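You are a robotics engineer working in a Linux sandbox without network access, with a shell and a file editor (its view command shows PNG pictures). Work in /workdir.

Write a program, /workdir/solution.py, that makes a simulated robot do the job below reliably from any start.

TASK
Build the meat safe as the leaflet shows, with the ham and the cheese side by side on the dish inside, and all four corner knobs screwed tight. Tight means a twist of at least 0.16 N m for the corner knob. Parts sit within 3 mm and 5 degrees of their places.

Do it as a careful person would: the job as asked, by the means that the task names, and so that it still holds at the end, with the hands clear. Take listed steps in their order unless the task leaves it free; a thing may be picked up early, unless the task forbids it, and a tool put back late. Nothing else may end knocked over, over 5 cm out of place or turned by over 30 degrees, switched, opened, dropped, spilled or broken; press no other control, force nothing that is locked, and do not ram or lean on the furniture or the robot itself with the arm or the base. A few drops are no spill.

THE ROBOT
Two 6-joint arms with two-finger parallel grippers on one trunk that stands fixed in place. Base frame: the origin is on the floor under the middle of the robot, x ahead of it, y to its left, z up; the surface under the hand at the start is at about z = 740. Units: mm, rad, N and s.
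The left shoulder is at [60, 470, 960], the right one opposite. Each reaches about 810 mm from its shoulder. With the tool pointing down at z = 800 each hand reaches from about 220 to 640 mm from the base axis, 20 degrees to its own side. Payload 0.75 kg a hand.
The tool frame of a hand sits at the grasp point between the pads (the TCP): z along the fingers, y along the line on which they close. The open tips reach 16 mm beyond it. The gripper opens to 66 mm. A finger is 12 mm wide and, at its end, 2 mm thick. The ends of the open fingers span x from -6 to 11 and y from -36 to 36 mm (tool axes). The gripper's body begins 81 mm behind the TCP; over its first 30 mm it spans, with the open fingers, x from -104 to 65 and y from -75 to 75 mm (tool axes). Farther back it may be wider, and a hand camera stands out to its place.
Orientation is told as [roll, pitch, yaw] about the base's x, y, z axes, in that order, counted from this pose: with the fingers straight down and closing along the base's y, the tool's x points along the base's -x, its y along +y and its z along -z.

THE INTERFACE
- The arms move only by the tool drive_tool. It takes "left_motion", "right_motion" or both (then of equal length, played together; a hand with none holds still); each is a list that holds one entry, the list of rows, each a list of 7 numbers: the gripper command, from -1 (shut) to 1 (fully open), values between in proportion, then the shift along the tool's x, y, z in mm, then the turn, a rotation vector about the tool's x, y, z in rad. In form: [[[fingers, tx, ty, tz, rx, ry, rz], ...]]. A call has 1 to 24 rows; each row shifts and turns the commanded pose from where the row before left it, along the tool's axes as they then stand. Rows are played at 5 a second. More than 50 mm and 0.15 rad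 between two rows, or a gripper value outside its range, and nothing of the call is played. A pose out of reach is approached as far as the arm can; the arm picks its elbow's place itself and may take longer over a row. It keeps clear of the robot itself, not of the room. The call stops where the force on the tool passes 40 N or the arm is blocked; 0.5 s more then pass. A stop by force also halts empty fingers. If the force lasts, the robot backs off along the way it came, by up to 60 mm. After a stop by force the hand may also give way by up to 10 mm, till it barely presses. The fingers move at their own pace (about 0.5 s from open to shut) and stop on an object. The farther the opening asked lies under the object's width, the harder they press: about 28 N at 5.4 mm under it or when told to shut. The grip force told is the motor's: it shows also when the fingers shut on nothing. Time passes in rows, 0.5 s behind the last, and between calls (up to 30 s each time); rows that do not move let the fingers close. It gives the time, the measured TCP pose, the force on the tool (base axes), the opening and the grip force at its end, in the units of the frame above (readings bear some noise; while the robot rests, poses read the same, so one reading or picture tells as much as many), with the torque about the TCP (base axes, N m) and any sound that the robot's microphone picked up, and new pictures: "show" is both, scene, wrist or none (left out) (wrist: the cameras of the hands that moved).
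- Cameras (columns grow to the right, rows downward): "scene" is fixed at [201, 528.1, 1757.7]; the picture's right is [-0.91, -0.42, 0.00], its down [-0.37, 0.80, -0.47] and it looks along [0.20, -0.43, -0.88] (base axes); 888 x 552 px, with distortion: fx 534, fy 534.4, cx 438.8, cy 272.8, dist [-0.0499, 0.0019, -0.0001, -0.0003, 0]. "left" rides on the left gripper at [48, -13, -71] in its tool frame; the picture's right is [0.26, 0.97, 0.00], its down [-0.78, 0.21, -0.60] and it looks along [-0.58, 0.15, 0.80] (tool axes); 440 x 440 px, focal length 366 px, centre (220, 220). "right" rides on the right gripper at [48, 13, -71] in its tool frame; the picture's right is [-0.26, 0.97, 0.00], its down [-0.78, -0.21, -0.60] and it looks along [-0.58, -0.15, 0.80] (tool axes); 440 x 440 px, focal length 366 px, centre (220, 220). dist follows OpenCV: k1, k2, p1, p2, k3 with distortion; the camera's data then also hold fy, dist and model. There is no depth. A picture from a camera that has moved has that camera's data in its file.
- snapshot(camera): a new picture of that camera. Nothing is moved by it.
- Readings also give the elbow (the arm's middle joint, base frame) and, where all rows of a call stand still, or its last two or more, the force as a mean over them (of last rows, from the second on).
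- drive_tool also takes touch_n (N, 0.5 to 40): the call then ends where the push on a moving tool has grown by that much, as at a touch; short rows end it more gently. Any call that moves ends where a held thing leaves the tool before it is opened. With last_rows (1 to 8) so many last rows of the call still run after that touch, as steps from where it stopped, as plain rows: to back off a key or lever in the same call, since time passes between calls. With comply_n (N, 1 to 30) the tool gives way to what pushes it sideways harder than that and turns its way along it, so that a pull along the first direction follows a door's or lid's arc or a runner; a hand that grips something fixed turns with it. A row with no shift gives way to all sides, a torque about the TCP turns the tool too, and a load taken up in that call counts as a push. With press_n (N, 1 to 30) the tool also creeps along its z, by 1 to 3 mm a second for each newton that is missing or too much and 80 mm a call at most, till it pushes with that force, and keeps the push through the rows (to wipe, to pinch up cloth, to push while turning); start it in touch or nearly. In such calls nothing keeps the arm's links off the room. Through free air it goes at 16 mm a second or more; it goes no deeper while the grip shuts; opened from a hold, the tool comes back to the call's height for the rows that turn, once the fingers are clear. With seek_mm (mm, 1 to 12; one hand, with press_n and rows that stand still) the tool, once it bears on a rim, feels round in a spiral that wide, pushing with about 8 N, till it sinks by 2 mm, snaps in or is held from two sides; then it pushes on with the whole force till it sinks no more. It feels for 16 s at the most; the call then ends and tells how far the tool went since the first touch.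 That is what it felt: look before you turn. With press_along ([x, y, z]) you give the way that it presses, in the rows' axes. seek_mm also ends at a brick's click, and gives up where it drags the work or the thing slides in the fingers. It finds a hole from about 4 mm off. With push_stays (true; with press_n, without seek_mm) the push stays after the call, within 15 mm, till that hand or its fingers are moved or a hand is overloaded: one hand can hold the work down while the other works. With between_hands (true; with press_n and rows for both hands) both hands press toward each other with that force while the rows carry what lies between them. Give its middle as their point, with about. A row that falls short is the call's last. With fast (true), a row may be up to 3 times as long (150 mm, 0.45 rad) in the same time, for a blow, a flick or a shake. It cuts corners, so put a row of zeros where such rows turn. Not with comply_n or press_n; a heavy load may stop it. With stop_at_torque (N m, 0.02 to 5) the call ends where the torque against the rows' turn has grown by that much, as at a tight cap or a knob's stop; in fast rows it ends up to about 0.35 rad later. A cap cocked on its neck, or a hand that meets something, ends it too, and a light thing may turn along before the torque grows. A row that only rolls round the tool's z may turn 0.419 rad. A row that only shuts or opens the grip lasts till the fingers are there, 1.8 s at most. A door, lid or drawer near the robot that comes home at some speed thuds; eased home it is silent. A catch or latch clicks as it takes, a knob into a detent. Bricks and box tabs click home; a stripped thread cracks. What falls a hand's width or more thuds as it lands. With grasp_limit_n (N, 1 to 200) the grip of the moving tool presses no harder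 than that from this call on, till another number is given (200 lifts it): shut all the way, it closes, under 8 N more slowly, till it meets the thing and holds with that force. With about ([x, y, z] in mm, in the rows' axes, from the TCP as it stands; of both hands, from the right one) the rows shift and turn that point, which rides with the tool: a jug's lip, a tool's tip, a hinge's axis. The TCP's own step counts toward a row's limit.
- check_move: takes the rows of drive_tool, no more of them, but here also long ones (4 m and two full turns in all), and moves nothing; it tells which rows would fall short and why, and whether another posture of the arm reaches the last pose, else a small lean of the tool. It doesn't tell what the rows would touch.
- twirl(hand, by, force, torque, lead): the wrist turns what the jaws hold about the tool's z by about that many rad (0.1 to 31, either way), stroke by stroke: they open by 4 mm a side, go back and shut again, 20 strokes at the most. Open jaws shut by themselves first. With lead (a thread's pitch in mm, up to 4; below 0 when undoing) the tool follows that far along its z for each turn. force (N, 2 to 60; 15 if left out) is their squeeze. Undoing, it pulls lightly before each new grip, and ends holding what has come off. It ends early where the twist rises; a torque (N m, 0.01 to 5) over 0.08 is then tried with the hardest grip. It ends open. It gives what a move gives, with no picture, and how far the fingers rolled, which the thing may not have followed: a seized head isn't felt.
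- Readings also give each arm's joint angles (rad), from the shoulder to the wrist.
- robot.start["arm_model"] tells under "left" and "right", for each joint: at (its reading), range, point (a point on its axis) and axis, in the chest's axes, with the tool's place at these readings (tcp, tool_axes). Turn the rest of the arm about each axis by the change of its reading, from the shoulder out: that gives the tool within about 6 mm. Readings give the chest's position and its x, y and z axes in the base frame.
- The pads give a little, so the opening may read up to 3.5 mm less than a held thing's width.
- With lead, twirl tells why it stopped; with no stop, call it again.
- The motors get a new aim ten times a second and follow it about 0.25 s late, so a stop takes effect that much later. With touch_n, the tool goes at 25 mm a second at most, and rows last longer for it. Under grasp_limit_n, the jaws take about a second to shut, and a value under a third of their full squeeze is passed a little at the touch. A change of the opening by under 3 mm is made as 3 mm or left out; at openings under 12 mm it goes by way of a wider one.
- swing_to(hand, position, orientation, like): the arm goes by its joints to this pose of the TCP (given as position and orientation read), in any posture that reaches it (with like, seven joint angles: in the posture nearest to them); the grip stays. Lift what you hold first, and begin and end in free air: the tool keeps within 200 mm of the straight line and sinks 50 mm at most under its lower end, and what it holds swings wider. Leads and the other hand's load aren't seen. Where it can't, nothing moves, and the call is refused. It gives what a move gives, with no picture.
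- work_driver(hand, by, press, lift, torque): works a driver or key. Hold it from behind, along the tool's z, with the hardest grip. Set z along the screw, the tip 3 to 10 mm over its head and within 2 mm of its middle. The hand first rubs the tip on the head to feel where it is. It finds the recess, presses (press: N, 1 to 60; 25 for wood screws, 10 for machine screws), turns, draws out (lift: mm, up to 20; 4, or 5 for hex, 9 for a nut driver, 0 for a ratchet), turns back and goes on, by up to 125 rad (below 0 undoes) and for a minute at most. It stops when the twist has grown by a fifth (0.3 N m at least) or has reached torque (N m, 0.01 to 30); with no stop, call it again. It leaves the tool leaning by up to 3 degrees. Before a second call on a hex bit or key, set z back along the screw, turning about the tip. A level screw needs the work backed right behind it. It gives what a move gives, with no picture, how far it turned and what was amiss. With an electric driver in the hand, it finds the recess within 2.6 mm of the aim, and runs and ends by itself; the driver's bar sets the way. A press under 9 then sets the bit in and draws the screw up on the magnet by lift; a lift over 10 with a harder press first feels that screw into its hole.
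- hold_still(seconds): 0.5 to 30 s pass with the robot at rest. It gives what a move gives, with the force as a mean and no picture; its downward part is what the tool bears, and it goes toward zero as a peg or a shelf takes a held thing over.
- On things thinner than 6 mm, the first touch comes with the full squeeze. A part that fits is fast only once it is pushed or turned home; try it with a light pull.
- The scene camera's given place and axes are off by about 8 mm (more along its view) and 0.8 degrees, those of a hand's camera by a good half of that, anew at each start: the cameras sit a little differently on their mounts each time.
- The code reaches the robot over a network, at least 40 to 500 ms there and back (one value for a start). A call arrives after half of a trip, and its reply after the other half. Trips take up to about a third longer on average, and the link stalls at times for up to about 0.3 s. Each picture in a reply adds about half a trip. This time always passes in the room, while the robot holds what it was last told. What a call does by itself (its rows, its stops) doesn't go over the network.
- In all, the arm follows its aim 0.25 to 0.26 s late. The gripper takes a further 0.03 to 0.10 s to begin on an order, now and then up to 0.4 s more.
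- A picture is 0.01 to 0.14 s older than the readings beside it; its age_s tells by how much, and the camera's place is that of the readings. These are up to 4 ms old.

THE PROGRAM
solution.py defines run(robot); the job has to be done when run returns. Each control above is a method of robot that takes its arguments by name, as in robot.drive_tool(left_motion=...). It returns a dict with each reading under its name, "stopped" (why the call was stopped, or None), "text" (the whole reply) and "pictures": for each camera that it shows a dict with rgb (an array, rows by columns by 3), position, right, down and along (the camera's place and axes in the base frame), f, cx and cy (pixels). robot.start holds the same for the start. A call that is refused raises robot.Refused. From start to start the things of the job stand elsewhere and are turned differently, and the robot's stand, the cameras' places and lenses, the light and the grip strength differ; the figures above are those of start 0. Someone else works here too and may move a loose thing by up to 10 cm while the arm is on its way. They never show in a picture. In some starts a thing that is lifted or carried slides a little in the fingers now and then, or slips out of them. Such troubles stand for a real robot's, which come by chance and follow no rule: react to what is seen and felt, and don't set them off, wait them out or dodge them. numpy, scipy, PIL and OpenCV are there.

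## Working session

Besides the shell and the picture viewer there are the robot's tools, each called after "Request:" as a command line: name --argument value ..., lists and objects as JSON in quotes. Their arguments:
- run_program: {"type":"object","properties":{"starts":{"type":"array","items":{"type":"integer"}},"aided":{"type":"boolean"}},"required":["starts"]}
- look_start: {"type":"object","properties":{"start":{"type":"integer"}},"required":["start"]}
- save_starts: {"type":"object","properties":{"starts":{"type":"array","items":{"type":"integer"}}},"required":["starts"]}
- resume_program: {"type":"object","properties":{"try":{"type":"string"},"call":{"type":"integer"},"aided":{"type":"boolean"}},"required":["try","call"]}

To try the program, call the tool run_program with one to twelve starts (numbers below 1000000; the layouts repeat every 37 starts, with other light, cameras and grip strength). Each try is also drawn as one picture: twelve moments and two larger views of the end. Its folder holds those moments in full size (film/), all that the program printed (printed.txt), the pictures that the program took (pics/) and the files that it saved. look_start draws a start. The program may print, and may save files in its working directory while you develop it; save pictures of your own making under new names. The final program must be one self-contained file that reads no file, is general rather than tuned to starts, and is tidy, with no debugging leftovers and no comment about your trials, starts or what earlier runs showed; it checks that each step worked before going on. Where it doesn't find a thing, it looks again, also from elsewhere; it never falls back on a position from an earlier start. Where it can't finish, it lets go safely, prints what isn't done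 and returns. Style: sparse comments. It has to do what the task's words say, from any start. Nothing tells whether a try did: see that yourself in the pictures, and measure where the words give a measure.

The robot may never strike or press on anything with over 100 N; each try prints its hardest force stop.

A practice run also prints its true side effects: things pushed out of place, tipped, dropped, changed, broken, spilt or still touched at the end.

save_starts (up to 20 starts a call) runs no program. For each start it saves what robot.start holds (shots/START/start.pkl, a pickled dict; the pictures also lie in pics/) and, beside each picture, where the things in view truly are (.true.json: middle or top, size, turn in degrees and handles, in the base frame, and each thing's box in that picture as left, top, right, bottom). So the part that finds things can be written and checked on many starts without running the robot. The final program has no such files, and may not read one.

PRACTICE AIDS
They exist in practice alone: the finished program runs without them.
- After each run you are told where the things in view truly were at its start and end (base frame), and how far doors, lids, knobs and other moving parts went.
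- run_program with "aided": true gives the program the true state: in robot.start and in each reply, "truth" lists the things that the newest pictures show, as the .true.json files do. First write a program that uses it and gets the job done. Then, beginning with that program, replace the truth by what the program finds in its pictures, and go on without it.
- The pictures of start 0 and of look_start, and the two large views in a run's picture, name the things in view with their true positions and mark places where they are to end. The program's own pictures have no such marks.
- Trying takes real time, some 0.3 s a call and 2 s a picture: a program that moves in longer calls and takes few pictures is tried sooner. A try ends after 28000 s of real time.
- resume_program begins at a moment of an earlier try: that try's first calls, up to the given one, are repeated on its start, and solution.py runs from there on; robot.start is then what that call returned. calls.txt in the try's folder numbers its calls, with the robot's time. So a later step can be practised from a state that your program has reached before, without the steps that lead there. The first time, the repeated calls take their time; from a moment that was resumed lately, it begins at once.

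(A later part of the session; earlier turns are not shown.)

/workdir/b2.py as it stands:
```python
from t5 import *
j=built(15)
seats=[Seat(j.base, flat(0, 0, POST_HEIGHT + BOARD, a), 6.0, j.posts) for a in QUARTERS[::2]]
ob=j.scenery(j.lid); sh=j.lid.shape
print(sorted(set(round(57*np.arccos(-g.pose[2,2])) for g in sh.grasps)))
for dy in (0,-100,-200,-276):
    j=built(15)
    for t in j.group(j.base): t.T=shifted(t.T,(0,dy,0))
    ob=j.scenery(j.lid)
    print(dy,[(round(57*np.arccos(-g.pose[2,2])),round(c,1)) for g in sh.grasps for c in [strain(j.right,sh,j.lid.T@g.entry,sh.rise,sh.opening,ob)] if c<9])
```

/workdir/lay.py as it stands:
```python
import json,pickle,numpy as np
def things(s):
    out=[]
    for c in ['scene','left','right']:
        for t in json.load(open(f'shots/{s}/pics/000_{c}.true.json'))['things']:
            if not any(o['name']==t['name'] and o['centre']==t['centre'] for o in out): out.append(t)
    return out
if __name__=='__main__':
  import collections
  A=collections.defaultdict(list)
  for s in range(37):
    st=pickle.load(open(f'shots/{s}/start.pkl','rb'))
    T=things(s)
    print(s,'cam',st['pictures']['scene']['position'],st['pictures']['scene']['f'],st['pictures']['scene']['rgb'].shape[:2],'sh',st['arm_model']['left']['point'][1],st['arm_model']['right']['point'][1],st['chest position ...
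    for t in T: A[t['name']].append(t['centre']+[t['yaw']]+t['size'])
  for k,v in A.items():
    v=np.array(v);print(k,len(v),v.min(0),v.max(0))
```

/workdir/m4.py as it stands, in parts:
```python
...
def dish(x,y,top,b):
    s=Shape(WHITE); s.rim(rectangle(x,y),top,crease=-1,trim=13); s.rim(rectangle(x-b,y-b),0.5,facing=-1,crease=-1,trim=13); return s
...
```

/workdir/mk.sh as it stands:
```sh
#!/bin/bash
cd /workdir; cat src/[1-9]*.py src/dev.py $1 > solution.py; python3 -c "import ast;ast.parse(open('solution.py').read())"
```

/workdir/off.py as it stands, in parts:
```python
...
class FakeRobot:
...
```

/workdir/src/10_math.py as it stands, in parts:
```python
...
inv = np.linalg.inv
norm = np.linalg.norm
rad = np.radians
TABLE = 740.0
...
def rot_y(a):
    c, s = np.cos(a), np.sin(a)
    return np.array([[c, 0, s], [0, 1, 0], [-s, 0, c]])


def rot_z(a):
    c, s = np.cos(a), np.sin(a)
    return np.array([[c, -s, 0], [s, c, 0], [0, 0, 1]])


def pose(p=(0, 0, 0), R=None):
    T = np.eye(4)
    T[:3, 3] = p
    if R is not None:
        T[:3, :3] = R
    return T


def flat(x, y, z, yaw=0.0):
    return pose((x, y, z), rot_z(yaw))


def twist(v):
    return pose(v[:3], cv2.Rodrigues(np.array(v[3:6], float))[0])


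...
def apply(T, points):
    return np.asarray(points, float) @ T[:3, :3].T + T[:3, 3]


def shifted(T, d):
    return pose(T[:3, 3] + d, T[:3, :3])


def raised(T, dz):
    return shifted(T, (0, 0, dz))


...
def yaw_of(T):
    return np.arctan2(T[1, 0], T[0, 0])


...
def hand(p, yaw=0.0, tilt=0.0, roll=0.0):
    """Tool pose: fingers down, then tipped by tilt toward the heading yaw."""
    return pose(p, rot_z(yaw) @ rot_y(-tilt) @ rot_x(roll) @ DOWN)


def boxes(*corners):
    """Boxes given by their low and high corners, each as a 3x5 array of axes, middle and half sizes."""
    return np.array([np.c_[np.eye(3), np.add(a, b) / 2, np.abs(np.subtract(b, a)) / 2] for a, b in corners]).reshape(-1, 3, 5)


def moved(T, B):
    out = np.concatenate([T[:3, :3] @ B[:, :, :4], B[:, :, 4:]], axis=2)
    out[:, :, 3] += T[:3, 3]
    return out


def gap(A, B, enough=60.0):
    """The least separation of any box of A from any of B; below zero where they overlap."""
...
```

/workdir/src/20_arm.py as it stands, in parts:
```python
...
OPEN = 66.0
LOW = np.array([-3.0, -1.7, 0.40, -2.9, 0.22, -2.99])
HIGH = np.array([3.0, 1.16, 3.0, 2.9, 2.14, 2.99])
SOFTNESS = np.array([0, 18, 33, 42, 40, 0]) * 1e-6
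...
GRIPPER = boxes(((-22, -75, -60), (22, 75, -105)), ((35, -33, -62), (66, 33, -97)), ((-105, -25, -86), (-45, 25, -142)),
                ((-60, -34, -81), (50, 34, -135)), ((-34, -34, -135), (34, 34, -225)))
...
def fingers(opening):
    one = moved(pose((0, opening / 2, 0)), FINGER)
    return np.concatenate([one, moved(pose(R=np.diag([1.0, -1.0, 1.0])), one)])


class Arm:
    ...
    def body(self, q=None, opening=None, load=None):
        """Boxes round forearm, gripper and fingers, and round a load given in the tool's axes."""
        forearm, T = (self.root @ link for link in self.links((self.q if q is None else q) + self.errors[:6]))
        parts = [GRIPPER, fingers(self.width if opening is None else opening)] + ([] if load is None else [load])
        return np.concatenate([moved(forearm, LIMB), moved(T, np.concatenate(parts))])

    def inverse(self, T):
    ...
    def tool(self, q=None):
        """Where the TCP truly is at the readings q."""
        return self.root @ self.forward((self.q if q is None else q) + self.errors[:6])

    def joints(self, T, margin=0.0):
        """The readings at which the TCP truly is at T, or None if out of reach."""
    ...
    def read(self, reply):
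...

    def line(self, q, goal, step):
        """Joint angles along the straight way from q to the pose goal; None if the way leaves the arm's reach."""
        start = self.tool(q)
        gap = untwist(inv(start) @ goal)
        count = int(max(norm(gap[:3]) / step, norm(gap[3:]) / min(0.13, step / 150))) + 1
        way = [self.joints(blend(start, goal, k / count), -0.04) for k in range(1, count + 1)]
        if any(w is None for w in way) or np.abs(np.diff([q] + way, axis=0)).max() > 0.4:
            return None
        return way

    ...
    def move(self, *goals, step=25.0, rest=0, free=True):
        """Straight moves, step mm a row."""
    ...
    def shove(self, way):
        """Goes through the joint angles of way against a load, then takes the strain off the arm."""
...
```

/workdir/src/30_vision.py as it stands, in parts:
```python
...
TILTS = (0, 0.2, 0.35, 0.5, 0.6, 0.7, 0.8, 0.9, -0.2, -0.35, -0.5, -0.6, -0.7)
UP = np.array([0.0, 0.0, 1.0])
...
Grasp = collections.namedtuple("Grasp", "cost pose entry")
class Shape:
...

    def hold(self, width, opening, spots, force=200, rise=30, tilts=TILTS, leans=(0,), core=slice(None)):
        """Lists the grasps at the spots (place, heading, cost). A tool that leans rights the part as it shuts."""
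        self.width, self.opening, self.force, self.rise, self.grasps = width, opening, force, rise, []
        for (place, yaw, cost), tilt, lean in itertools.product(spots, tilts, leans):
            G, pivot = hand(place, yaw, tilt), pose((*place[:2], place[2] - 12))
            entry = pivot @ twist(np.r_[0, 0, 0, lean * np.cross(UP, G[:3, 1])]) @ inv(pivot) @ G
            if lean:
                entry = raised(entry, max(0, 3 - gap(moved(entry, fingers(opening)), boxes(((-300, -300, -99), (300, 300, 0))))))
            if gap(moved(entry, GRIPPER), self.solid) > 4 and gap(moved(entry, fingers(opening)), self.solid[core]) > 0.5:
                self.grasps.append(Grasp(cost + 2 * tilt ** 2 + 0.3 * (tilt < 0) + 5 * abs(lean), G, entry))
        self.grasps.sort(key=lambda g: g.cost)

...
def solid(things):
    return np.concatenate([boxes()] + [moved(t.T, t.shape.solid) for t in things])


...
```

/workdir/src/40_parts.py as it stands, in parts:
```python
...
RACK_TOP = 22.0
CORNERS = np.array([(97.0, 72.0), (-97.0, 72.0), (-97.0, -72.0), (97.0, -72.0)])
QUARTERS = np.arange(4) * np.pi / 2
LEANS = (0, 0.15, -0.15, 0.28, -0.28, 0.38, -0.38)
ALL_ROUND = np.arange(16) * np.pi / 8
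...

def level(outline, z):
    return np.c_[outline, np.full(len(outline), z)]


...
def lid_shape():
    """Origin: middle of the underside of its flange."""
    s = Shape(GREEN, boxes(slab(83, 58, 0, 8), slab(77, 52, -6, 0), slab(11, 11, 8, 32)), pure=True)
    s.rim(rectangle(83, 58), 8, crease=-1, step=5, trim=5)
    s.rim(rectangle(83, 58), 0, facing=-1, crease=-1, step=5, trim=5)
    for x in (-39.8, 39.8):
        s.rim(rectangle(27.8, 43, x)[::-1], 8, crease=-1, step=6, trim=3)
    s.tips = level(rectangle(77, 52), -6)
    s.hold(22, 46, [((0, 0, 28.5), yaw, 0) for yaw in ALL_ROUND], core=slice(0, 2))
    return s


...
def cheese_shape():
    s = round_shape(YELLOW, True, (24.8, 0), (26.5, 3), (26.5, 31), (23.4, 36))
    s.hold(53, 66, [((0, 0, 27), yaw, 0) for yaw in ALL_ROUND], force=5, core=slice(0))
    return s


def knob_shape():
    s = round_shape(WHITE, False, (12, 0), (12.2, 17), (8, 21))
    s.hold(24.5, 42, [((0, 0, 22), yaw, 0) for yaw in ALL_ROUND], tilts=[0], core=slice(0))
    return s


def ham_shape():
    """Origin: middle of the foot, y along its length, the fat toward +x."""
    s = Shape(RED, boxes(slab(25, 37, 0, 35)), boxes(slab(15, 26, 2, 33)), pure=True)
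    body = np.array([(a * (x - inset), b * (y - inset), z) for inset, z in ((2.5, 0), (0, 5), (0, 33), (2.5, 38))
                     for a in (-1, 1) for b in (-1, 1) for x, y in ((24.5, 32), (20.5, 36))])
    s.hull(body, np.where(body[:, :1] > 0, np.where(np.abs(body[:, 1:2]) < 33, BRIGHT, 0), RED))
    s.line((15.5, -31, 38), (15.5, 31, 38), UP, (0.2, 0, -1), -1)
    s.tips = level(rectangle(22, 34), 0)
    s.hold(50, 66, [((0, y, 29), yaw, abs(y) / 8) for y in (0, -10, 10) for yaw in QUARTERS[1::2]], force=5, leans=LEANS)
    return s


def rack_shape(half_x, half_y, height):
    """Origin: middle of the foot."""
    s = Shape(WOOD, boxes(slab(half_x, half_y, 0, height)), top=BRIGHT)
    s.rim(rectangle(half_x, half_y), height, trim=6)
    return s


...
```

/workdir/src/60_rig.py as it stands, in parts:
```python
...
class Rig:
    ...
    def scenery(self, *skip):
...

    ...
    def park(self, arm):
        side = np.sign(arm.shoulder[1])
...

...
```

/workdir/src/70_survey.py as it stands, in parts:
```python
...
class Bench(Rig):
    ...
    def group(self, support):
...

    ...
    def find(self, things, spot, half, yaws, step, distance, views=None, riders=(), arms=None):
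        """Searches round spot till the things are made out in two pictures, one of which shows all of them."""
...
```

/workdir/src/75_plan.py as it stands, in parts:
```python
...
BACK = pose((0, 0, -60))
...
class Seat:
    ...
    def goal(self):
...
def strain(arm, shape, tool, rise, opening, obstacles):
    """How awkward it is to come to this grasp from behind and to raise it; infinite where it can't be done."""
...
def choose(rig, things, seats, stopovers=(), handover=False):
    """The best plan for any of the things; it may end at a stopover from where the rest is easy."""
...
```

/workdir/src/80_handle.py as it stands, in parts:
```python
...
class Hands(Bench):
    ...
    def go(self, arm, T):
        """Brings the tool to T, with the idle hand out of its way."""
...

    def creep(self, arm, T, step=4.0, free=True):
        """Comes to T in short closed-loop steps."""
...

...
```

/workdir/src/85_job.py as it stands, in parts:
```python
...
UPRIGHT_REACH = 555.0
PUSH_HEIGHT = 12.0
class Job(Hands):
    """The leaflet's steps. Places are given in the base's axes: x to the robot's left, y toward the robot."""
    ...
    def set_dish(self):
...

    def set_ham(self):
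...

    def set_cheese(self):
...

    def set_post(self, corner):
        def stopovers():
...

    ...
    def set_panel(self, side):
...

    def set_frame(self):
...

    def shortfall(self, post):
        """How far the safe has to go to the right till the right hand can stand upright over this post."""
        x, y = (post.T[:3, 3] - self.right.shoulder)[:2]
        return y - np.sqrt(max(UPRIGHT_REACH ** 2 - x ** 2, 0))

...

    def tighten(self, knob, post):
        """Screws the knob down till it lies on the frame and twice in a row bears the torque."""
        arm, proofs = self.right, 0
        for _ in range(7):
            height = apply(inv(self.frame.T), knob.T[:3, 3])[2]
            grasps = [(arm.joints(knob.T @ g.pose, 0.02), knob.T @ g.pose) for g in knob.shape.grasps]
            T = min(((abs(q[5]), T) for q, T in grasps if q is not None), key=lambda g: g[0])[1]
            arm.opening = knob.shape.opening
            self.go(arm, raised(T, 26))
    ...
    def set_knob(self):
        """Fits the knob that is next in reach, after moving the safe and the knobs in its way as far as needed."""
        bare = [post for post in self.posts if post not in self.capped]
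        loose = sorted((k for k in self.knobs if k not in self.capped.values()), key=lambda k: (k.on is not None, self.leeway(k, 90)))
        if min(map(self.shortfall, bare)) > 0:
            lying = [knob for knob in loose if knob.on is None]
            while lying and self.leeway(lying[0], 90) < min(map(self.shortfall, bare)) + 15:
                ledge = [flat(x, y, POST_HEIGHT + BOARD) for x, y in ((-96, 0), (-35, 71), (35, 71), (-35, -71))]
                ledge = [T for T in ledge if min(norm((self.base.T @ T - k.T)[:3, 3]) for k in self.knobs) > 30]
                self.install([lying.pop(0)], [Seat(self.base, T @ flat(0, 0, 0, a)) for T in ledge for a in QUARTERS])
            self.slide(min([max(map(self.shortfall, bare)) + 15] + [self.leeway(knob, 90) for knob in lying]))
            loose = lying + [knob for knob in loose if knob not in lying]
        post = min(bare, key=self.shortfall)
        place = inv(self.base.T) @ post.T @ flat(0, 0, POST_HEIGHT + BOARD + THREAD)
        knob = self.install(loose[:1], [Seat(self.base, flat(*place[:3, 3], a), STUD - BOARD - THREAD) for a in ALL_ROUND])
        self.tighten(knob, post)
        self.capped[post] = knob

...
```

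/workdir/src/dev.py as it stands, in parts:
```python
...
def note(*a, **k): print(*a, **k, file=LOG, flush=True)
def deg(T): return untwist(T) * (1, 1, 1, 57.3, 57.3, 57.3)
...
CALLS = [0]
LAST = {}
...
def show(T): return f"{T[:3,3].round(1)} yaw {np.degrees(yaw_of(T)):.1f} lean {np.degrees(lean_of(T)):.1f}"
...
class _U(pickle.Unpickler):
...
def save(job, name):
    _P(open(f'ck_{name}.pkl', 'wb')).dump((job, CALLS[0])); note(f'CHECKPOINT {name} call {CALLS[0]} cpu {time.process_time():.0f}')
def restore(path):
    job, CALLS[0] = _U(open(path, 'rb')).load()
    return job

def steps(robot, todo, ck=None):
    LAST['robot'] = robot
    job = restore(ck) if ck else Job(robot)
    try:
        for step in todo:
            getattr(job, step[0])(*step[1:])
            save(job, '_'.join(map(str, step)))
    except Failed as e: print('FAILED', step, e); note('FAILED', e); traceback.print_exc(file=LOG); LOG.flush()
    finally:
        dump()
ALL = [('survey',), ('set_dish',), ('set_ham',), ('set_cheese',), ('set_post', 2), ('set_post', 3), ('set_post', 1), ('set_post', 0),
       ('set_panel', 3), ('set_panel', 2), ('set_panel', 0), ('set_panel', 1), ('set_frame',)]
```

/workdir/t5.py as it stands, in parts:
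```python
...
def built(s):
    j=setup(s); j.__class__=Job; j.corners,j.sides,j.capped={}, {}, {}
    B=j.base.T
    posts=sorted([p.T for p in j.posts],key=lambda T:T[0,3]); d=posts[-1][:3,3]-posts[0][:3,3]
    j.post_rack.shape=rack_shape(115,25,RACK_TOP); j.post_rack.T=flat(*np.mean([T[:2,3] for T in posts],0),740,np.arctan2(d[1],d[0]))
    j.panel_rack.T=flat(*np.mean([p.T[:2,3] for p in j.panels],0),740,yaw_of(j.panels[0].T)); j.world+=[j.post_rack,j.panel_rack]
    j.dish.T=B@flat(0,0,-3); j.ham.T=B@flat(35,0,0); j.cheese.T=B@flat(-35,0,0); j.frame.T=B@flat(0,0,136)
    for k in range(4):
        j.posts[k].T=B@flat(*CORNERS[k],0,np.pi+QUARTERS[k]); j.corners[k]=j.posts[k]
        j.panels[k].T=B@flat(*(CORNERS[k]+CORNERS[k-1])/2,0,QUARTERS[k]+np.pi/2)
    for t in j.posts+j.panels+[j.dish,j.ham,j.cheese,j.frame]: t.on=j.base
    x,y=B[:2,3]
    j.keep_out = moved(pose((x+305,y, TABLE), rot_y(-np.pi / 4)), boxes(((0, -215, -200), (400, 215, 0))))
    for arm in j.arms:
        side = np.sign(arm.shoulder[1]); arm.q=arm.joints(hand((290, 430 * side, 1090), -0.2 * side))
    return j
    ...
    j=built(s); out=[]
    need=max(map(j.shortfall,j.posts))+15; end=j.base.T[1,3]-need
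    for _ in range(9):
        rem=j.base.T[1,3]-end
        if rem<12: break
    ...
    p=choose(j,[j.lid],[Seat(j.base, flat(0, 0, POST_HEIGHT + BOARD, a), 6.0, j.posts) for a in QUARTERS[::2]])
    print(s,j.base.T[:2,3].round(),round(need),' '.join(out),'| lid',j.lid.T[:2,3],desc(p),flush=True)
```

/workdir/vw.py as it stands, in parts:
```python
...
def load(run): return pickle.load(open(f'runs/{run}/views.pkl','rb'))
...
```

View /workdir/v/s.png

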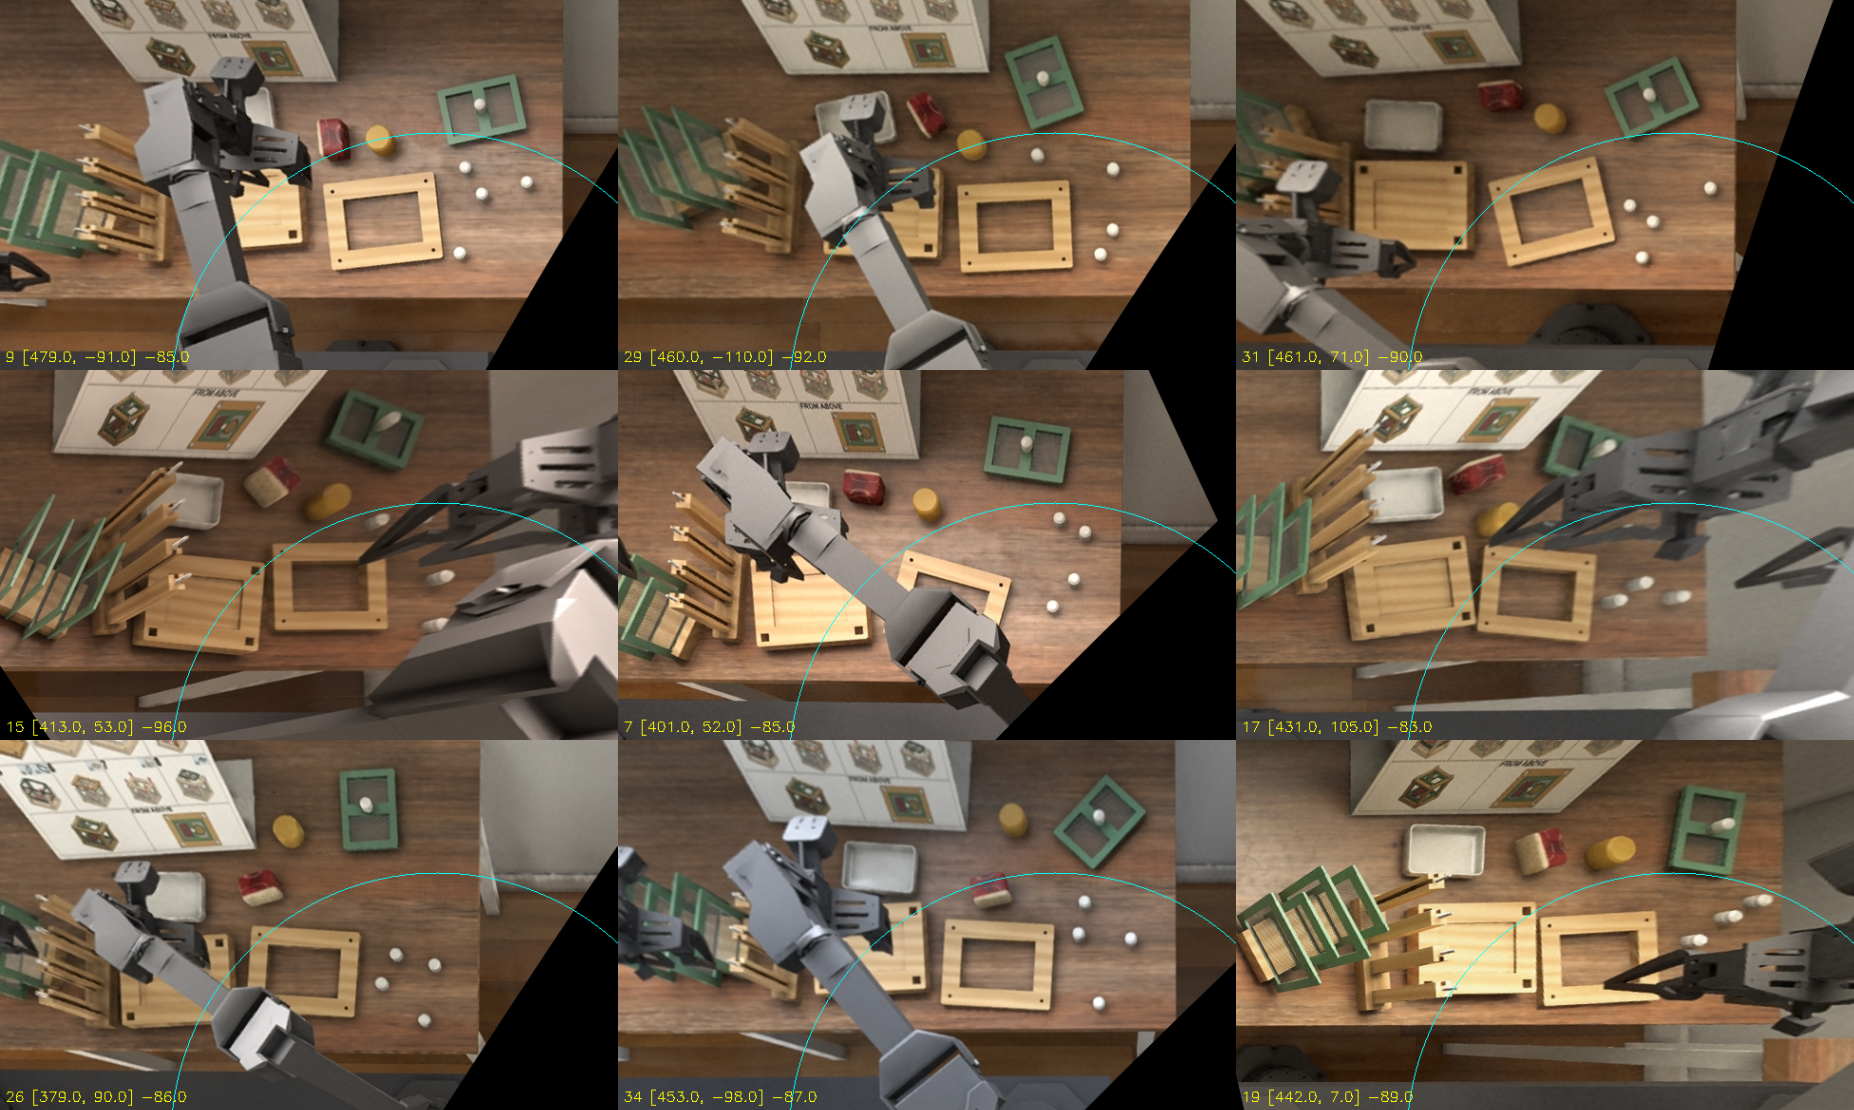

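```bash
cd /workdir && python3 -c "
import pickle
st=pickle.load(open('shots/0/start.pkl','rb')); print(st['arm_model']['right']['range'])" && cat > t3.py <<'E'
from off import *
from lay import things
import time
def setup(s):
    j=Job(FakeRobot(s)); T=things(s); g=lambda n:[t for t in T if n in t['name']]
    P=lambda t,z:flat(t['centre'][0],t['centre'][1],z,rad(t['yaw']))
    j.base.T=P(g('safe base')[0],768.6)
    if j.base.T[1,0]<0: j.base.T=j.base.T@flat(0,0,0,np.pi)
    j.world=[j.base]
    for th,n,z in ((j.dish,'dish',740),(j.ham,'ham',740),(j.cheese,'cheese',740),(j.frame,'frame',752),(j.lid,'lid',746)):
        th.T=P(g(n)[0],z); j.world.append(th)
    posts=sorted(g('corner post'),key=lambda t:t['centre'][0])
    for th,t in zip(j.posts,posts): th.T=P(t,762); j.world.append(th)
    pn=sorted(g('panel'),key=lambda t:t['centre'][1])
    for th,t in zip(j.panels,pn): th.T=P(t,748); j.world.append(th)
    d=j.posts[-1].T[:3,3]-j.posts[0].T[:3,3]
    j.post_rack.shape=rack_shape(115,25,RACK_TOP); j.post_rack.T=flat(*np.mean([p.T[:2,3] for p in j.posts],0),740,np.arctan2(d[1],d[0]))
    j.panel_rack.T=flat(*np.mean([p.T[:2,3] for p in j.panels],0),740,yaw_of(j.panels[0].T)); j.world+=[j.post_rack,j.panel_rack]
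    x,y=j.base.T[:2,3]
    j.keep_out = moved(pose((x+305,y, TABLE), rot_y(-np.pi / 4)), boxes(((0, -215, -200), (400, 215, 0))))
    for arm in j.arms:
        side = np.sign(arm.shoulder[1]); arm.q=arm.joints(hand((290, 430 * side, 1090), -0.2 * side))
    return j
def desc(p):
    if not p.arm: return '--NONE--'
    tl=lambda G:np.degrees(np.arccos(-G[2,2]))*(1 if G[2,0]<=0 else -1)
    return f"{p.arm.side[0]}{tl(p.grasp.pose):+03.0f}"+('L' if not np.allclose(p.grasp.pose,p.grasp.entry) else '')+(f">{tl(p.second.pose):+03.0f}" if p.meeting is not None else '')+f" {p.cost:3.1f}"
def fake_install(j,out):
    def install(things,seats,stopovers=lambda:(),handover=False):
        txt=''
        for _ in range(3):
            p=choose(j,things,seats,stopovers(),handover); txt+=desc(p); th=p.thing or things[0]
            if not p.arm: txt+=f"{th.name}{[round(norm(th.T[:2,3]-a.shoulder[:2])) for a in j.arms]}y{np.degrees(yaw_of(th.T)):.0f}"
            seat=p.seat or seats[0]; th.T=seat.goal(); th.on=seat.support; things=[th]
            if seat in seats: break
            txt+='+'
        out.append(txt); return th
    j.install=install
if __name__=='__main__':
  for s in eval(sys.argv[1]):
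    j=setup(s); t0=time.time(); out=[]; fake_install(j,out)
    j.set_dish(); j.set_ham(); j.set_cheese()
    if len(sys.argv)>2:
        for k in (2,3,1,0): j.set_post(k)
        for k in (3,2,0,1): j.set_panel(k)
        j.set_frame()
    print(f'{s:2d}',j.base.T[:2,3],'|'.join(out),f'{time.time()-t0:.0f}s',flush=True)
E
python3 - <<'E'
p='/workdir/t5.py'; s=open(p).read()
a=s.index('    j=setup(s); j.__class__'); b=s.index('    j.dish.T=B@')
s=s[:a]+'    j=setup(s); B=j.base.T\n'+s[b:]
open(p,'w').write(s)
E
(python3 t3.py "range(0,19)" > o1.txt &  python3 t3.py "range(19,37)" > o2.txt; wait); cat o1.txt o2.txt
```

```text
[[-3.05433, 3.05433], [-1.81514, 1.22173], [0.0, 0.0], [0.03491, 3.10669], [-3.05433, 3.05433], [-1.8326, 2.19911], [-3.05433, 3.05433]]
 0 [375.  69.] l+20 2.1|--NONE--ham[794, 696]y-5|r+11 0.1 0s
 1 [359.  56.] l+00 0.6|r+11 4.4+l+00 0.4|r+11 0.1 1s
 2 [369.  53.] l+11 0.9|r+11L 6.7+l+00 0.5|r+20 0.3 0s
 3 [387. -38.] r-20L 3.5|r+29 1.6|r+00 0.1 1s
 4 [398.  64.] l+34 2.3|r-29L 6.0+l+00 0.4|r+20 0.3 1s
 5 [369. -42.] r+00L 2.3|r+00 0.5|r+00 0.1 0s
 6 [367.  94.] l+00 0.5|--NONE--ham[696, 704]y-33|r+11 0.2 0s
 7 [401.  52.] l+00L 1.9|--NONE--ham[778, 710]y-7|r+11 0.1 0s
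 8 [374. -49.] l+29L 3.6|r+11 0.8|r+11 0.1 0s
 9 [479. -91.] r+11L 4.1|r+11 0.6|r+00 0.1 1s
10 [391. -47.] r+20L 2.7|r+11 0.6|r+00 0.1 0s
11 [396.  -5.] l+20L 2.7|r+11 0.8|r+00 0.0 0s
12 [416.  -1.] r+20L 3.5|r+20 1.0|r+00 0.1 0s
13 [362.  60.] l+00 0.9|r+11 4.0+l+00 0.4|r+20 0.5 1s
14 [393. -45.] r+34 3.2|r+11 0.6|r+00 0.1 1s
15 [413.  53.] l+11L 2.8|--NONE--ham[832, 710]y130|r+20 0.3 0s
16 [424.  -7.] r-29L 3.4|r+29L 2.5|r+11 0.1 1s
17 [431. 105.] l+29 2.0|--NONE--ham[788, 740]y16|r+29 0.6 0s
18 [ 399. -107.] l+29L 4.2|r+20 1.0|r+00 0.1 0s
19 [442.   7.] l+11L 4.0|r+29 1.7|r+11 0.1 0s
20 [380. -35.] r+11L 2.5|r+11 0.6|r+34 1.6 0s
21 [380.  57.] l+29 1.6|r+29L 7.9+l+00 0.4|r+11 0.1 1s
22 [376. 104.] l+00 0.5|r+20L 8.2+l+00L 1.6|r+20 0.3 1s
23 [368.  56.] l+20 2.2|r+20 2.7|r+29 0.6 0s
24 [395. -46.] r+29 2.5|r+11 0.6|r+00 0.1 0s
25 [378. -47.] r+20 2.1|r+11 0.7|r+20 0.3 0s
26 [379.  90.] l+00 0.5|r+20L 7.5+l+00L 1.6|--NONE--cheese[882, 717]y162 1s
27 [404.  55.] l+20 1.4|r+29 4.6+l+00 0.4|r+11 0.1 1s
28 [357.  51.] l+11 1.3|r+20L 5.6|r+11 0.1 0s
29 [ 460. -110.] r+11L 4.1|r+29 1.8|r+00 0.1 0s
30 [360. -40.] r+11 1.2|r+00 0.5|r+00 0.1 0s
31 [461.  71.] --NONE--dish[678, 805]y-92|--NONE--ham[853, 724]y6|r+20 0.4 0s
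32 [431.  19.] r+20L 5.3|r+34L 4.8|r+11 0.1 1s
33 [391. -44.] r+34 2.9|r+00 0.5|r+00 0.1 1s
34 [453. -98.] r+20 1.7|r+00 0.4|r+29 0.6 0s
35 [402.  16.] l+00L 3.0|r+20L 3.8|r+00 0.0 0s
36 [379.   7.] r+20L 2.4|r+11 1.1|r+11 0.1 1s
```

```bash
cd /workdir && python3 - <<'E'
p='src/20_arm.py'; s=open(p).read()
s=s.replace("HIGH = np.array([3.0, 1.16,","HIGH = np.array([3.0, 1.21,")
open(p,'w').write(s)
p='src/30_vision.py'; s=open(p).read()
a=s.index('    def hold('); b=s.index('    def line(')
s=s[:a]+'''    def hold(self, width, opening, spots, force=200, rise=30, tilts=TILTS, leans=(0,), skews=(0,), core=slice(None)):
        """Lists the grasps at the spots (place, heading, cost). A tool that leans or is askew squares the part as it shuts."""
        self.width, self.opening, self.force, self.rise, self.grasps = width, opening, force, rise, []
        for (place, yaw, cost), tilt, lean, skew in itertools.product(spots, tilts, leans, skews):
            G = hand(place, yaw, tilt)
            pivot = pose((*apply(G, (0, 0, 8))[:2], place[2] - 12))
            entry = pivot @ flat(0, 0, 0, skew) @ twist(np.r_[0, 0, 0, lean * np.cross(UP, G[:3, 1])]) @ inv(pivot) @ G
            if lean:
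                entry = raised(entry, max(0, 3 - gap(moved(entry, fingers(opening)), boxes(((-300, -300, -99), (300, 300, 0))))))
            if gap(moved(entry, GRIPPER), self.solid) > 4 and gap(moved(entry, fingers(opening)), self.solid[core]) > 0.5:
                self.grasps.append(Grasp(cost + 2 * tilt ** 2 + 0.3 * (tilt < 0) + 5 * abs(lean) + 4 * abs(skew), G, entry))
        self.grasps.sort(key=lambda g: g.cost)

'''+s[b:]
open(p,'w').write(s)
p='src/40_parts.py'; s=open(p).read()
s=s.replace("s.hold(50, 66, [((0, y, 29), yaw, abs(y) / 8) for y in (0, -10, 10) for yaw in QUARTERS[1::2]], force=5, leans=LEANS)",
"s.hold(50, 66, [((0, y, z), yaw, abs(y) / 8 + (z - 29) / 4) for y in (0, -10, 10, -22, 22) for z in (29, 35) for yaw in QUARTERS[1::2]],\n           force=5, leans=LEANS, skews=(0, 0.15, -0.15, 0.28, -0.28))")
open(p,'w').write(s)
E
cat > b3.py <<'E'
from t3 import *
t=time.time(); sh=ham_shape(); print(len(sh.grasps),time.time()-t)
for s in (0,6,7,15,17,31,26,22,21,2):
  for ko in (0,30):
    j=setup(s); j.keep_out=moved(pose((ko,0,0)),j.keep_out)
    j.dish.T=j.base.T@flat(0,0,-3)
    ob=j.scenery(j.ham); res=[]
    for g in sh.grasps:
        for arm in j.arms:
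            c=strain(arm,sh,j.ham.T@g.entry,sh.rise,sh.opening,ob)
            if c<99: res.append((c+g.cost,arm.side,g))
    res.sort(key=lambda r:r[0])
    print(s,ko,len(res),[(round(c,1),a[0],g.pose[:3,3].round(),round(57*np.arccos(-g.pose[2,2])),deg(inv(hand(g.pose[:3,3],np.pi/2))@g.entry@inv(g.pose)@hand(g.pose[:3,3],np.pi/2))[3:].round()) for c,a,g in res[:1]])
E
python3 b3.py; python3 t3.py "[26,31]"; python3 b2.py
```

```text
7860 3.6530709266662598
0 0 326 [(np.float64(3.1), 'r', array([ 0.,  0., 29.]), 28, array([22., -0.,  0.]))]
0 30 326 [(np.float64(3.1), 'r', array([ 0.,  0., 29.]), 28, array([22., -0.,  0.]))]
6 0 603 [(np.float64(1.3), 'r', array([ 0.,  0., 29.]), 40, array([ 0., -0.,  0.]))]
6 30 603 [(np.float64(1.3), 'r', array([ 0.,  0., 29.]), 40, array([ 0., -0.,  0.]))]
7 0 94 [(np.float64(4.5), 'r', array([ 0.,  0., 29.]), 34, array([22., -0., -0.]))]
7 30 94 [(np.float64(4.5), 'r', array([ 0.,  0., 29.]), 34, array([22., -0., -0.]))]
15 0 316 [(np.float64(3.3), 'r', array([ 0.,  0., 29.]), 40, array([-0.,  0.,  0.]))]
15 30 316 [(np.float64(3.3), 'r', array([ 0.,  0., 29.]), 40, array([-0.,  0.,  0.]))]
17 0 0 []
17 30 0 []
31 0 0 []
31 30 0 []
26 0 1452 [(np.float64(1.9), 'r', array([ 0.,  0., 29.]), 28, array([-9., -0.,  0.]))]
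26 30 1452 [(np.float64(1.9), 'r', array([ 0.,  0., 29.]), 28, array([-9., -0.,  0.]))]
22 0 1821 [(np.float64(0.7), 'r', array([ 0.,  0., 29.]), 28, array([-0.,  0.,  0.]))]
22 30 1821 [(np.float64(0.7), 'r', array([ 0.,  0., 29.]), 28, array([-0.,  0.,  0.]))]
21 0 631 [(np.float64(2.1), 'r', array([ 0.,  0., 29.]), 46, array([0., 0., 9.]))]
21 30 631 [(np.float64(2.1), 'r', array([ 0.,  0., 29.]), 46, array([0., 0., 9.]))]
2 0 740 [(np.float64(2.5), 'r', array([ 0.,  0., 29.]), 11, array([22., -0.,  0.]))]
2 30 740 [(np.float64(2.5), 'r', array([ 0.,  0., 29.]), 11, array([22., -0.,  0.]))]
26 [379.  90.] l+00 0.5|r+29L 6.9+l+00 0.5|--NONE--cheese[882, 717]y162 3s
31 [461.  71.] --NONE--dish[678, 805]y-92|--NONE--ham[853, 724]y6|r+20 0.4 2s
[0, 11, 20, 28, 34, 40, 46, 51]
0 []
-100 []
-200 []
-276 []
```

```bash
cd /workdir && cat > b4.py <<'E'
from t3 import *
for s,name in ((26,'cheese'),(15,'lid'),(31,'dish'),(17,'ham'),(31,'ham')):
    j=setup(s); th=getattr(j,name); sh=th.shape
    if name!='dish': j.dish.T=j.base.T@flat(0,0,-3)
    ob=j.scenery(th); res=[]
    for arm in j.arms:
      for g in sh.grasps:
        T=th.T@g.entry; qs=[arm.inverse(X) for X in (raised(T,sh.rise),T,T@BACK)]
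        if all(q is not None for q in qs):
            over=max(np.max(np.r_[LOW-q,q-HIGH]) for q in qs)
            if over<0.1:
                b=arm.body(qs[1],sh.opening)
                res.append((round(over,3),arm.side,round(57*np.arccos(-g.pose[2,2])),qs[1].round(2),round(gap(b[:6],ob,25),1),round(gap(b[6:],ob,8),1),round(gap(b,j.keep_out),1)))
    res.sort(key=lambda r:r[0]); print(s,name,th.T[:2,3],len(res))
    for r in res[:4]: print('   ',*r)
E
python3 b4.py
```

```text
26 cheese [ 697. -140.] 6
    -0.021 right 46 [ 0.48  1.16  0.82 -0.02  0.36  0.02] 18.0 4.8 4.8
    -0.009 right 51 [ 0.38  1.2   0.79  0.91  0.49 -1.17] 13.8 8 12.6
    -0.004 right 51 [ 0.58  1.21  0.78 -0.91  0.5   1.18] -4.5 -5.1 -5.1
    0.006 right 40 [ 0.48  1.22  0.65 -0.01  0.57  0.01] 23.7 5.1 5.1
15 lid [ 782. -327.] 4
    0.017 right 51 [ 0.15  1.23  0.71  0.54  0.37 -0.66] 21.3 8 60.0
    0.021 right 51 [ 0.25  1.23  0.7  -0.56  0.38  0.69] 21.3 8 60.0
    0.079 right 46 [ 0.15  1.29  0.53  0.32  0.56 -0.43] 25 8 60.0
    0.085 right 46 [ 0.24  1.29  0.51 -0.34  0.57  0.46] 25 8 60.0
31 dish [628. 100.] 487
    -0.324 left 11 [ 0.56  0.89  1.24 -0.02  0.59 -1.07] -19.2 -3.0 60.0
    -0.324 left 11 [ 0.56  0.89  1.24 -0.02  0.59  2.07] -25.3 -3.1 60.0
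    -0.309 left 40 [ 0.39  0.9   1.37  1.14  0.59 -2.26] -46.4 -10.0 60.0
    -0.308 left 40 [0.39 0.9  1.37 1.15 0.59 0.88] -46.4 -10.2 60.0
17 ham [662. -39.] 0
31 ham [ 687. -108.] 36
    0.02 right 40 [ 0.39  1.23  0.64  0.66  0.7  -1.53] -9.5 3.8 51.4
    0.02 right 40 [0.39 1.23 0.64 0.66 0.7  1.61] 3.2 4.4 51.9
    0.022 right 40 [ 0.39  1.23  0.64  0.66  0.7  -1.54] -10.3 3.0 50.9
    0.023 right 40 [0.39 1.23 0.64 0.66 0.7  1.61] 2.1 3.0 50.9
```

```bash
cd /workdir && python3 - <<'E'
p='src/85_job.py'; s=open(p).read()
a=s.index('    def shortfall('); b=s.index('    def tighten(')
s=s[:a]+'''    def course(self):
        """The way that the safe is slid: to the right, and a little toward the robot if it stands far off."""
        way = np.array([-np.clip((self.base.T[0, 3] - 415) / 170, 0, 0.3), -1, 0])
        return way / norm(way)

    def shortfall(self, post):
        """How far the safe has to slide till the right hand can stand upright over this post."""
        place = (post.T[:3, 3] - self.right.shoulder) * (1, 1, 0)
        ahead = -place @ self.course()
        return ahead - np.sqrt(max(UPRIGHT_REACH ** 2 - place @ place + ahead ** 2, 0))

    def leeway(self, knob):
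        """How far the safe can slide and still leave room to pick up this knob."""
        bases = ((d, moved(shifted(self.base.T, d * self.course()), self.base.shape.solid)) for d in range(0, 500, 5))
        return next((d for d, base in bases if gap(base, solid([knob]), 80) < 80), 500)

    def pushes(self, length):
        """Ways for the left hand to push on the foot of the left panel: with both fingertips if it can, else with one."""
        arm, B, safe = self.left, self.base.T, self.group(self.base)
        others = np.concatenate([self.scenery(*safe), self.right.body()])
        touch = apply(B, (CORNERS[0, 0] + 3, -100 * np.tan(np.pi / 2 - yaw_of(B)), PUSH_HEIGHT))
        for askew, tilt in itertools.product((0, 0.3, 0.6), np.arange(0.88, 1.25, 0.06)):
            opening = 0 if askew else OPEN
            T = hand((0, 0, 0), yaw_of(B) + np.pi + askew, tilt)
            tips = apply(T, [(x, y * (opening / 2 + 2), 16) for x in (-6, 8) for y in (-1, 1)])
            start = shifted(T, touch - tips.mean(0) + B[:3, 0] * np.ptp(tips @ B[:3, 0]) / 2)
            q = arm.joints(shifted(start, (0, 25, 8)), 0.03)
            if q is None or gap(arm.body(q, opening), np.concatenate([others, solid(safe)])) < 6:
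                continue
            way = []
            for d in np.arange(0, min(length, 60 if askew else 160) + 6, 6):
                q = arm.joints(shifted(start, d * self.course()), 0.03)
                if q is None or gap(arm.body(q, opening), others) < 7 or (not d and gap(arm.body(q, opening)[:6], solid(safe)) < 6):
                    break
                way.append(q)
            if len(way) > 2:
                yield len(way) - 8 * askew - 3 * tilt, opening, way

    def slide(self, length):
        """Pushes the safe along its course, in stages."""
        arm, origin = self.left, self.base.T[:3, 3]
        for _ in range(9):
            remaining = length - norm(self.base.T[:3, 3] - origin)
            if remaining < 12:
                return
            self.park(self.right)
            _, arm.opening, way = max(self.pushes(remaining), key=lambda p: p[0], default=(0, OPEN, None))
            if way is None:
                return
            start = arm.tool(way[0])
            note('PUSH', round(remaining), len(way), arm.opening, 'tilt', np.degrees(np.arccos(-start[2, 2])).round(), 'call', CALLS[0])
            self.go(arm, shifted(start, (0, 25, 8)))
            self.creep(arm, shifted(start, (0, 4, 0)), step=8)
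            arm.shove(way)
            gone = (arm.tool() - start)[:3, 3] * (1, 1, 0)
            arm.move(shifted(arm.tool(), (0, 25, 8)), step=6, free=False)
            for thing in self.group(self.base):
                thing.T = shifted(thing.T, gone)
            note('   expect', show(self.frame.T))
            riders = [thing for thing in self.group(self.base) if thing is not self.frame]
            self.find([self.frame], self.frame.T[:2, 3], 30, rad(np.arange(-15, 16, 3)), 4, 330, riders=riders, arms=[self.right])

'''+s[b:]
s=s.replace("self.leeway(k, 90)","self.leeway(k)").replace("self.leeway(lying[0], 90)","self.leeway(lying[0])").replace("self.leeway(knob, 90)","self.leeway(knob)")
open(p,'w').write(s)
p='t5.py'; s=open(p).read()
s=s.replace("need=max(map(j.shortfall,j.posts))+15; end=j.base.T[1,3]-need","need=max(map(j.shortfall,j.posts))+15; o=j.base.T[:3,3]").replace("rem=j.base.T[1,3]-end","rem=need-norm(j.base.T[:3,3]-o)").replace("round(need),","round(need),round(max(map(j.shortfall,j.posts))),")
open(p,'w').write(s)
p='src/dev.py'; s=open(p).read()
s=s.replace("    job, CALLS[0] = _U(open(path, 'rb')).load()\n","""    job, CALLS[0] = _U(open(path, 'rb')).load()
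    for k, v in Job(LAST['robot0']).__dict__.items(): job.__dict__.setdefault(k, v)
    for name in ('dish', 'ham', 'cheese', 'frame', 'lid'): getattr(job, name).shape = globals()[name + '_shape']()
    for k in job.knobs: k.shape = knob_shape()
""").replace("def restore(path):\n","def restore(path):\n    LAST['robot0'] = type('R', (), dict(start=pickle.load(open('/workdir/shots/0/start.pkl', 'rb'))))\n")
s=s.replace("('set_frame',)]","('set_frame',), ('set_knob',), ('set_knob',), ('set_knob',), ('set_knob',), ('set_lid',)]")
s=s.replace("save(job, '_'.join(map(str, step)))","save(job, '_'.join(map(str, step)) + (str(len(job.capped)) if step[0] == 'set_knob' else ''))")
open(p,'w').write(s)
p='src/40_parts.py'; s=open(p).read()
s=s.replace("s.hold(22, 46, [((0, 0, 28.5), yaw, 0) for yaw in ALL_ROUND], core=slice(0, 2))","s.hold(22, 46, all_round(28.5), core=slice(0, 2))")
s=s.replace("s.hold(53, 66, [((0, 0, 27), yaw, 0) for yaw in ALL_ROUND], force=5, core=slice(0))","s.hold(53, 66, all_round(27), force=5, core=slice(0))")
s=s.replace("def level(outline, z):",'''def all_round(z):
    """Places to take a round thing: across its middle, or with the fingertips if it lies far off."""
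    return [(rot_z(yaw) @ (-short, 0, z + short / 2), yaw, short / 4) for yaw in np.arange(32) * np.pi / 16 for short in (0, 7)]


def level(outline, z):''')
s=s.replace("for y in (0, -10, 10, -22, 22) for z in (29, 35) for yaw in QUARTERS[1::2]],\n           force=5, leans=LEANS, skews=(0, 0.15, -0.15, 0.28, -0.28))","for y, z in ((0, 29), (-10, 29), (10, 29), (-20, 33), (20, 33))\n                    for yaw in QUARTERS[1::2]], force=5, leans=LEANS, skews=(0, 0.2, -0.2))")
open(p,'w').write(s)
E
python3 t5.py "[9,15,17,19,29,31,34]"; python3 t3.py "[26]"
cat > exp8.py <<'E'

def run(robot):
    steps(robot, ALL[-5:], '/workdir/runs/019_start25/ck_set_frame.pkl')
E
./mk.sh exp8.py
```

```text
9 [ 432. -246.] 164 -15 155@50 | lid [ 679. -573.] r+20 0.2
15 [ 413. -229.] 282 -15 162@50 120@50 | lid [ 782. -327.] --NONE--
17 [ 415. -212.] 314 -6 161@50 156@50 | lid [ 708. -283.] r+29 0.9
19 [ 416. -225.] 229 -12 160@50 72@50 | lid [ 680. -469.] r+20 0.2
29 [ 423. -249.] 140 -24 139@50 | lid [ 729. -437.] r+29 0.5
31 [ 416. -205.] 281 8 156@50 120@50 | lid [ 688. -418.] r+20 0.2
34 [ 422. -239.] 142 -20 141@50 | lid [ 723. -578.] r+29 0.6
26 [379.  90.] l+00 0.5|r+29L 6.9+l+00 0.5|r+46 2.6 2s
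```

Request:
resume_program --try "019_start25" --call 716 --aided true

```text
start 25: the program ran to its end; ended at 2259 s after 355 calls; force stops 0; side effects: none; picture: runs/022_start25/film.png
truly, at the start (base frame, mm): safe base middle [378.0, -47.0, 754.0], turned -88.0 degrees; larder dish middle [552.0, 8.0, 749.0], turned -91.0 degrees; piece of ham middle [574.0, -129.0, 759.0], turned -38.0 degrees; small cheese middle [650.0, -275.0, 758.0], turned -21.0 degrees; corner post middle [331.0, 140.0, 829.0], turned -95.0 degrees; corner post middle [391.0, 135.0, 829.0], turned 175.0 degrees; corner post middle [451.0, 130.0, 829.0], turned -95.0 degrees; corner post middle [510.0, 125.0, 829.0], turned -5.0 degrees; long mesh panel middle [369.0, 355.0, 810.0], turned 22.0 degrees; short mesh panel middle [387.0, 311.0, 810.0], turned 22.0 degrees; long mesh panel middle [405.0, 266.0, 810.0], turned 22.0 degrees; short mesh panel middle [424.0, 222.0, 810.0], turned 22.0 degrees; top frame middle [377.0, -331.0, 746.0], turned -89.0 degrees; mesh lid middle [638.0, -431.0, 759.0], turned 67.0 degrees; corner knob middle [366.0, -523.0, 750.0], turned -100.0 degrees; corner knob middle [442.0, -604.0, 750.0], turned -115.0 degrees
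truly, at the end (base frame, mm): safe base middle [382.0, -46.0, 754.0], turned -87.0 degrees; larder dish middle [383.0, -45.0, 774.0], turned -87.0 degrees; piece of ham middle [382.0, -8.0, 788.0], turned -88.0 degrees; corner post middle [305.0, 48.0, 834.0], turned -87.0 degrees; corner post middle [459.0, -139.0, 834.0], turned 90.0 degrees; corner post middle [449.0, 55.0, 834.0], turned -177.0 degrees; long mesh panel middle [311.0, -48.0, 831.0], turned 93.0 degrees; short mesh panel middle [377.0, 51.0, 831.0], turned 3.0 degrees; long mesh panel middle [454.0, -43.0, 831.0], turned -87.0 degrees; short mesh panel middle [388.0, -142.0, 831.0], turned -177.0 degrees; top frame middle [382.0, -46.0, 901.0], turned 93.0 degrees; mesh lid middle [638.0, -431.0, 759.0], turned 67.0 degrees; corner knob middle [460.0, -139.0, 917.0], turned -25.0 degrees; corner knob middle [442.0, -604.0, 750.0], turned -115.0 degrees; corner knob middle [534.0, -590.0, 750.0], turned 93.0 degrees; post block middle [418.0, 133.0, 752.0], turned -95.0 degrees
FAILED ('set_knob',) a corner knob is not tight
```

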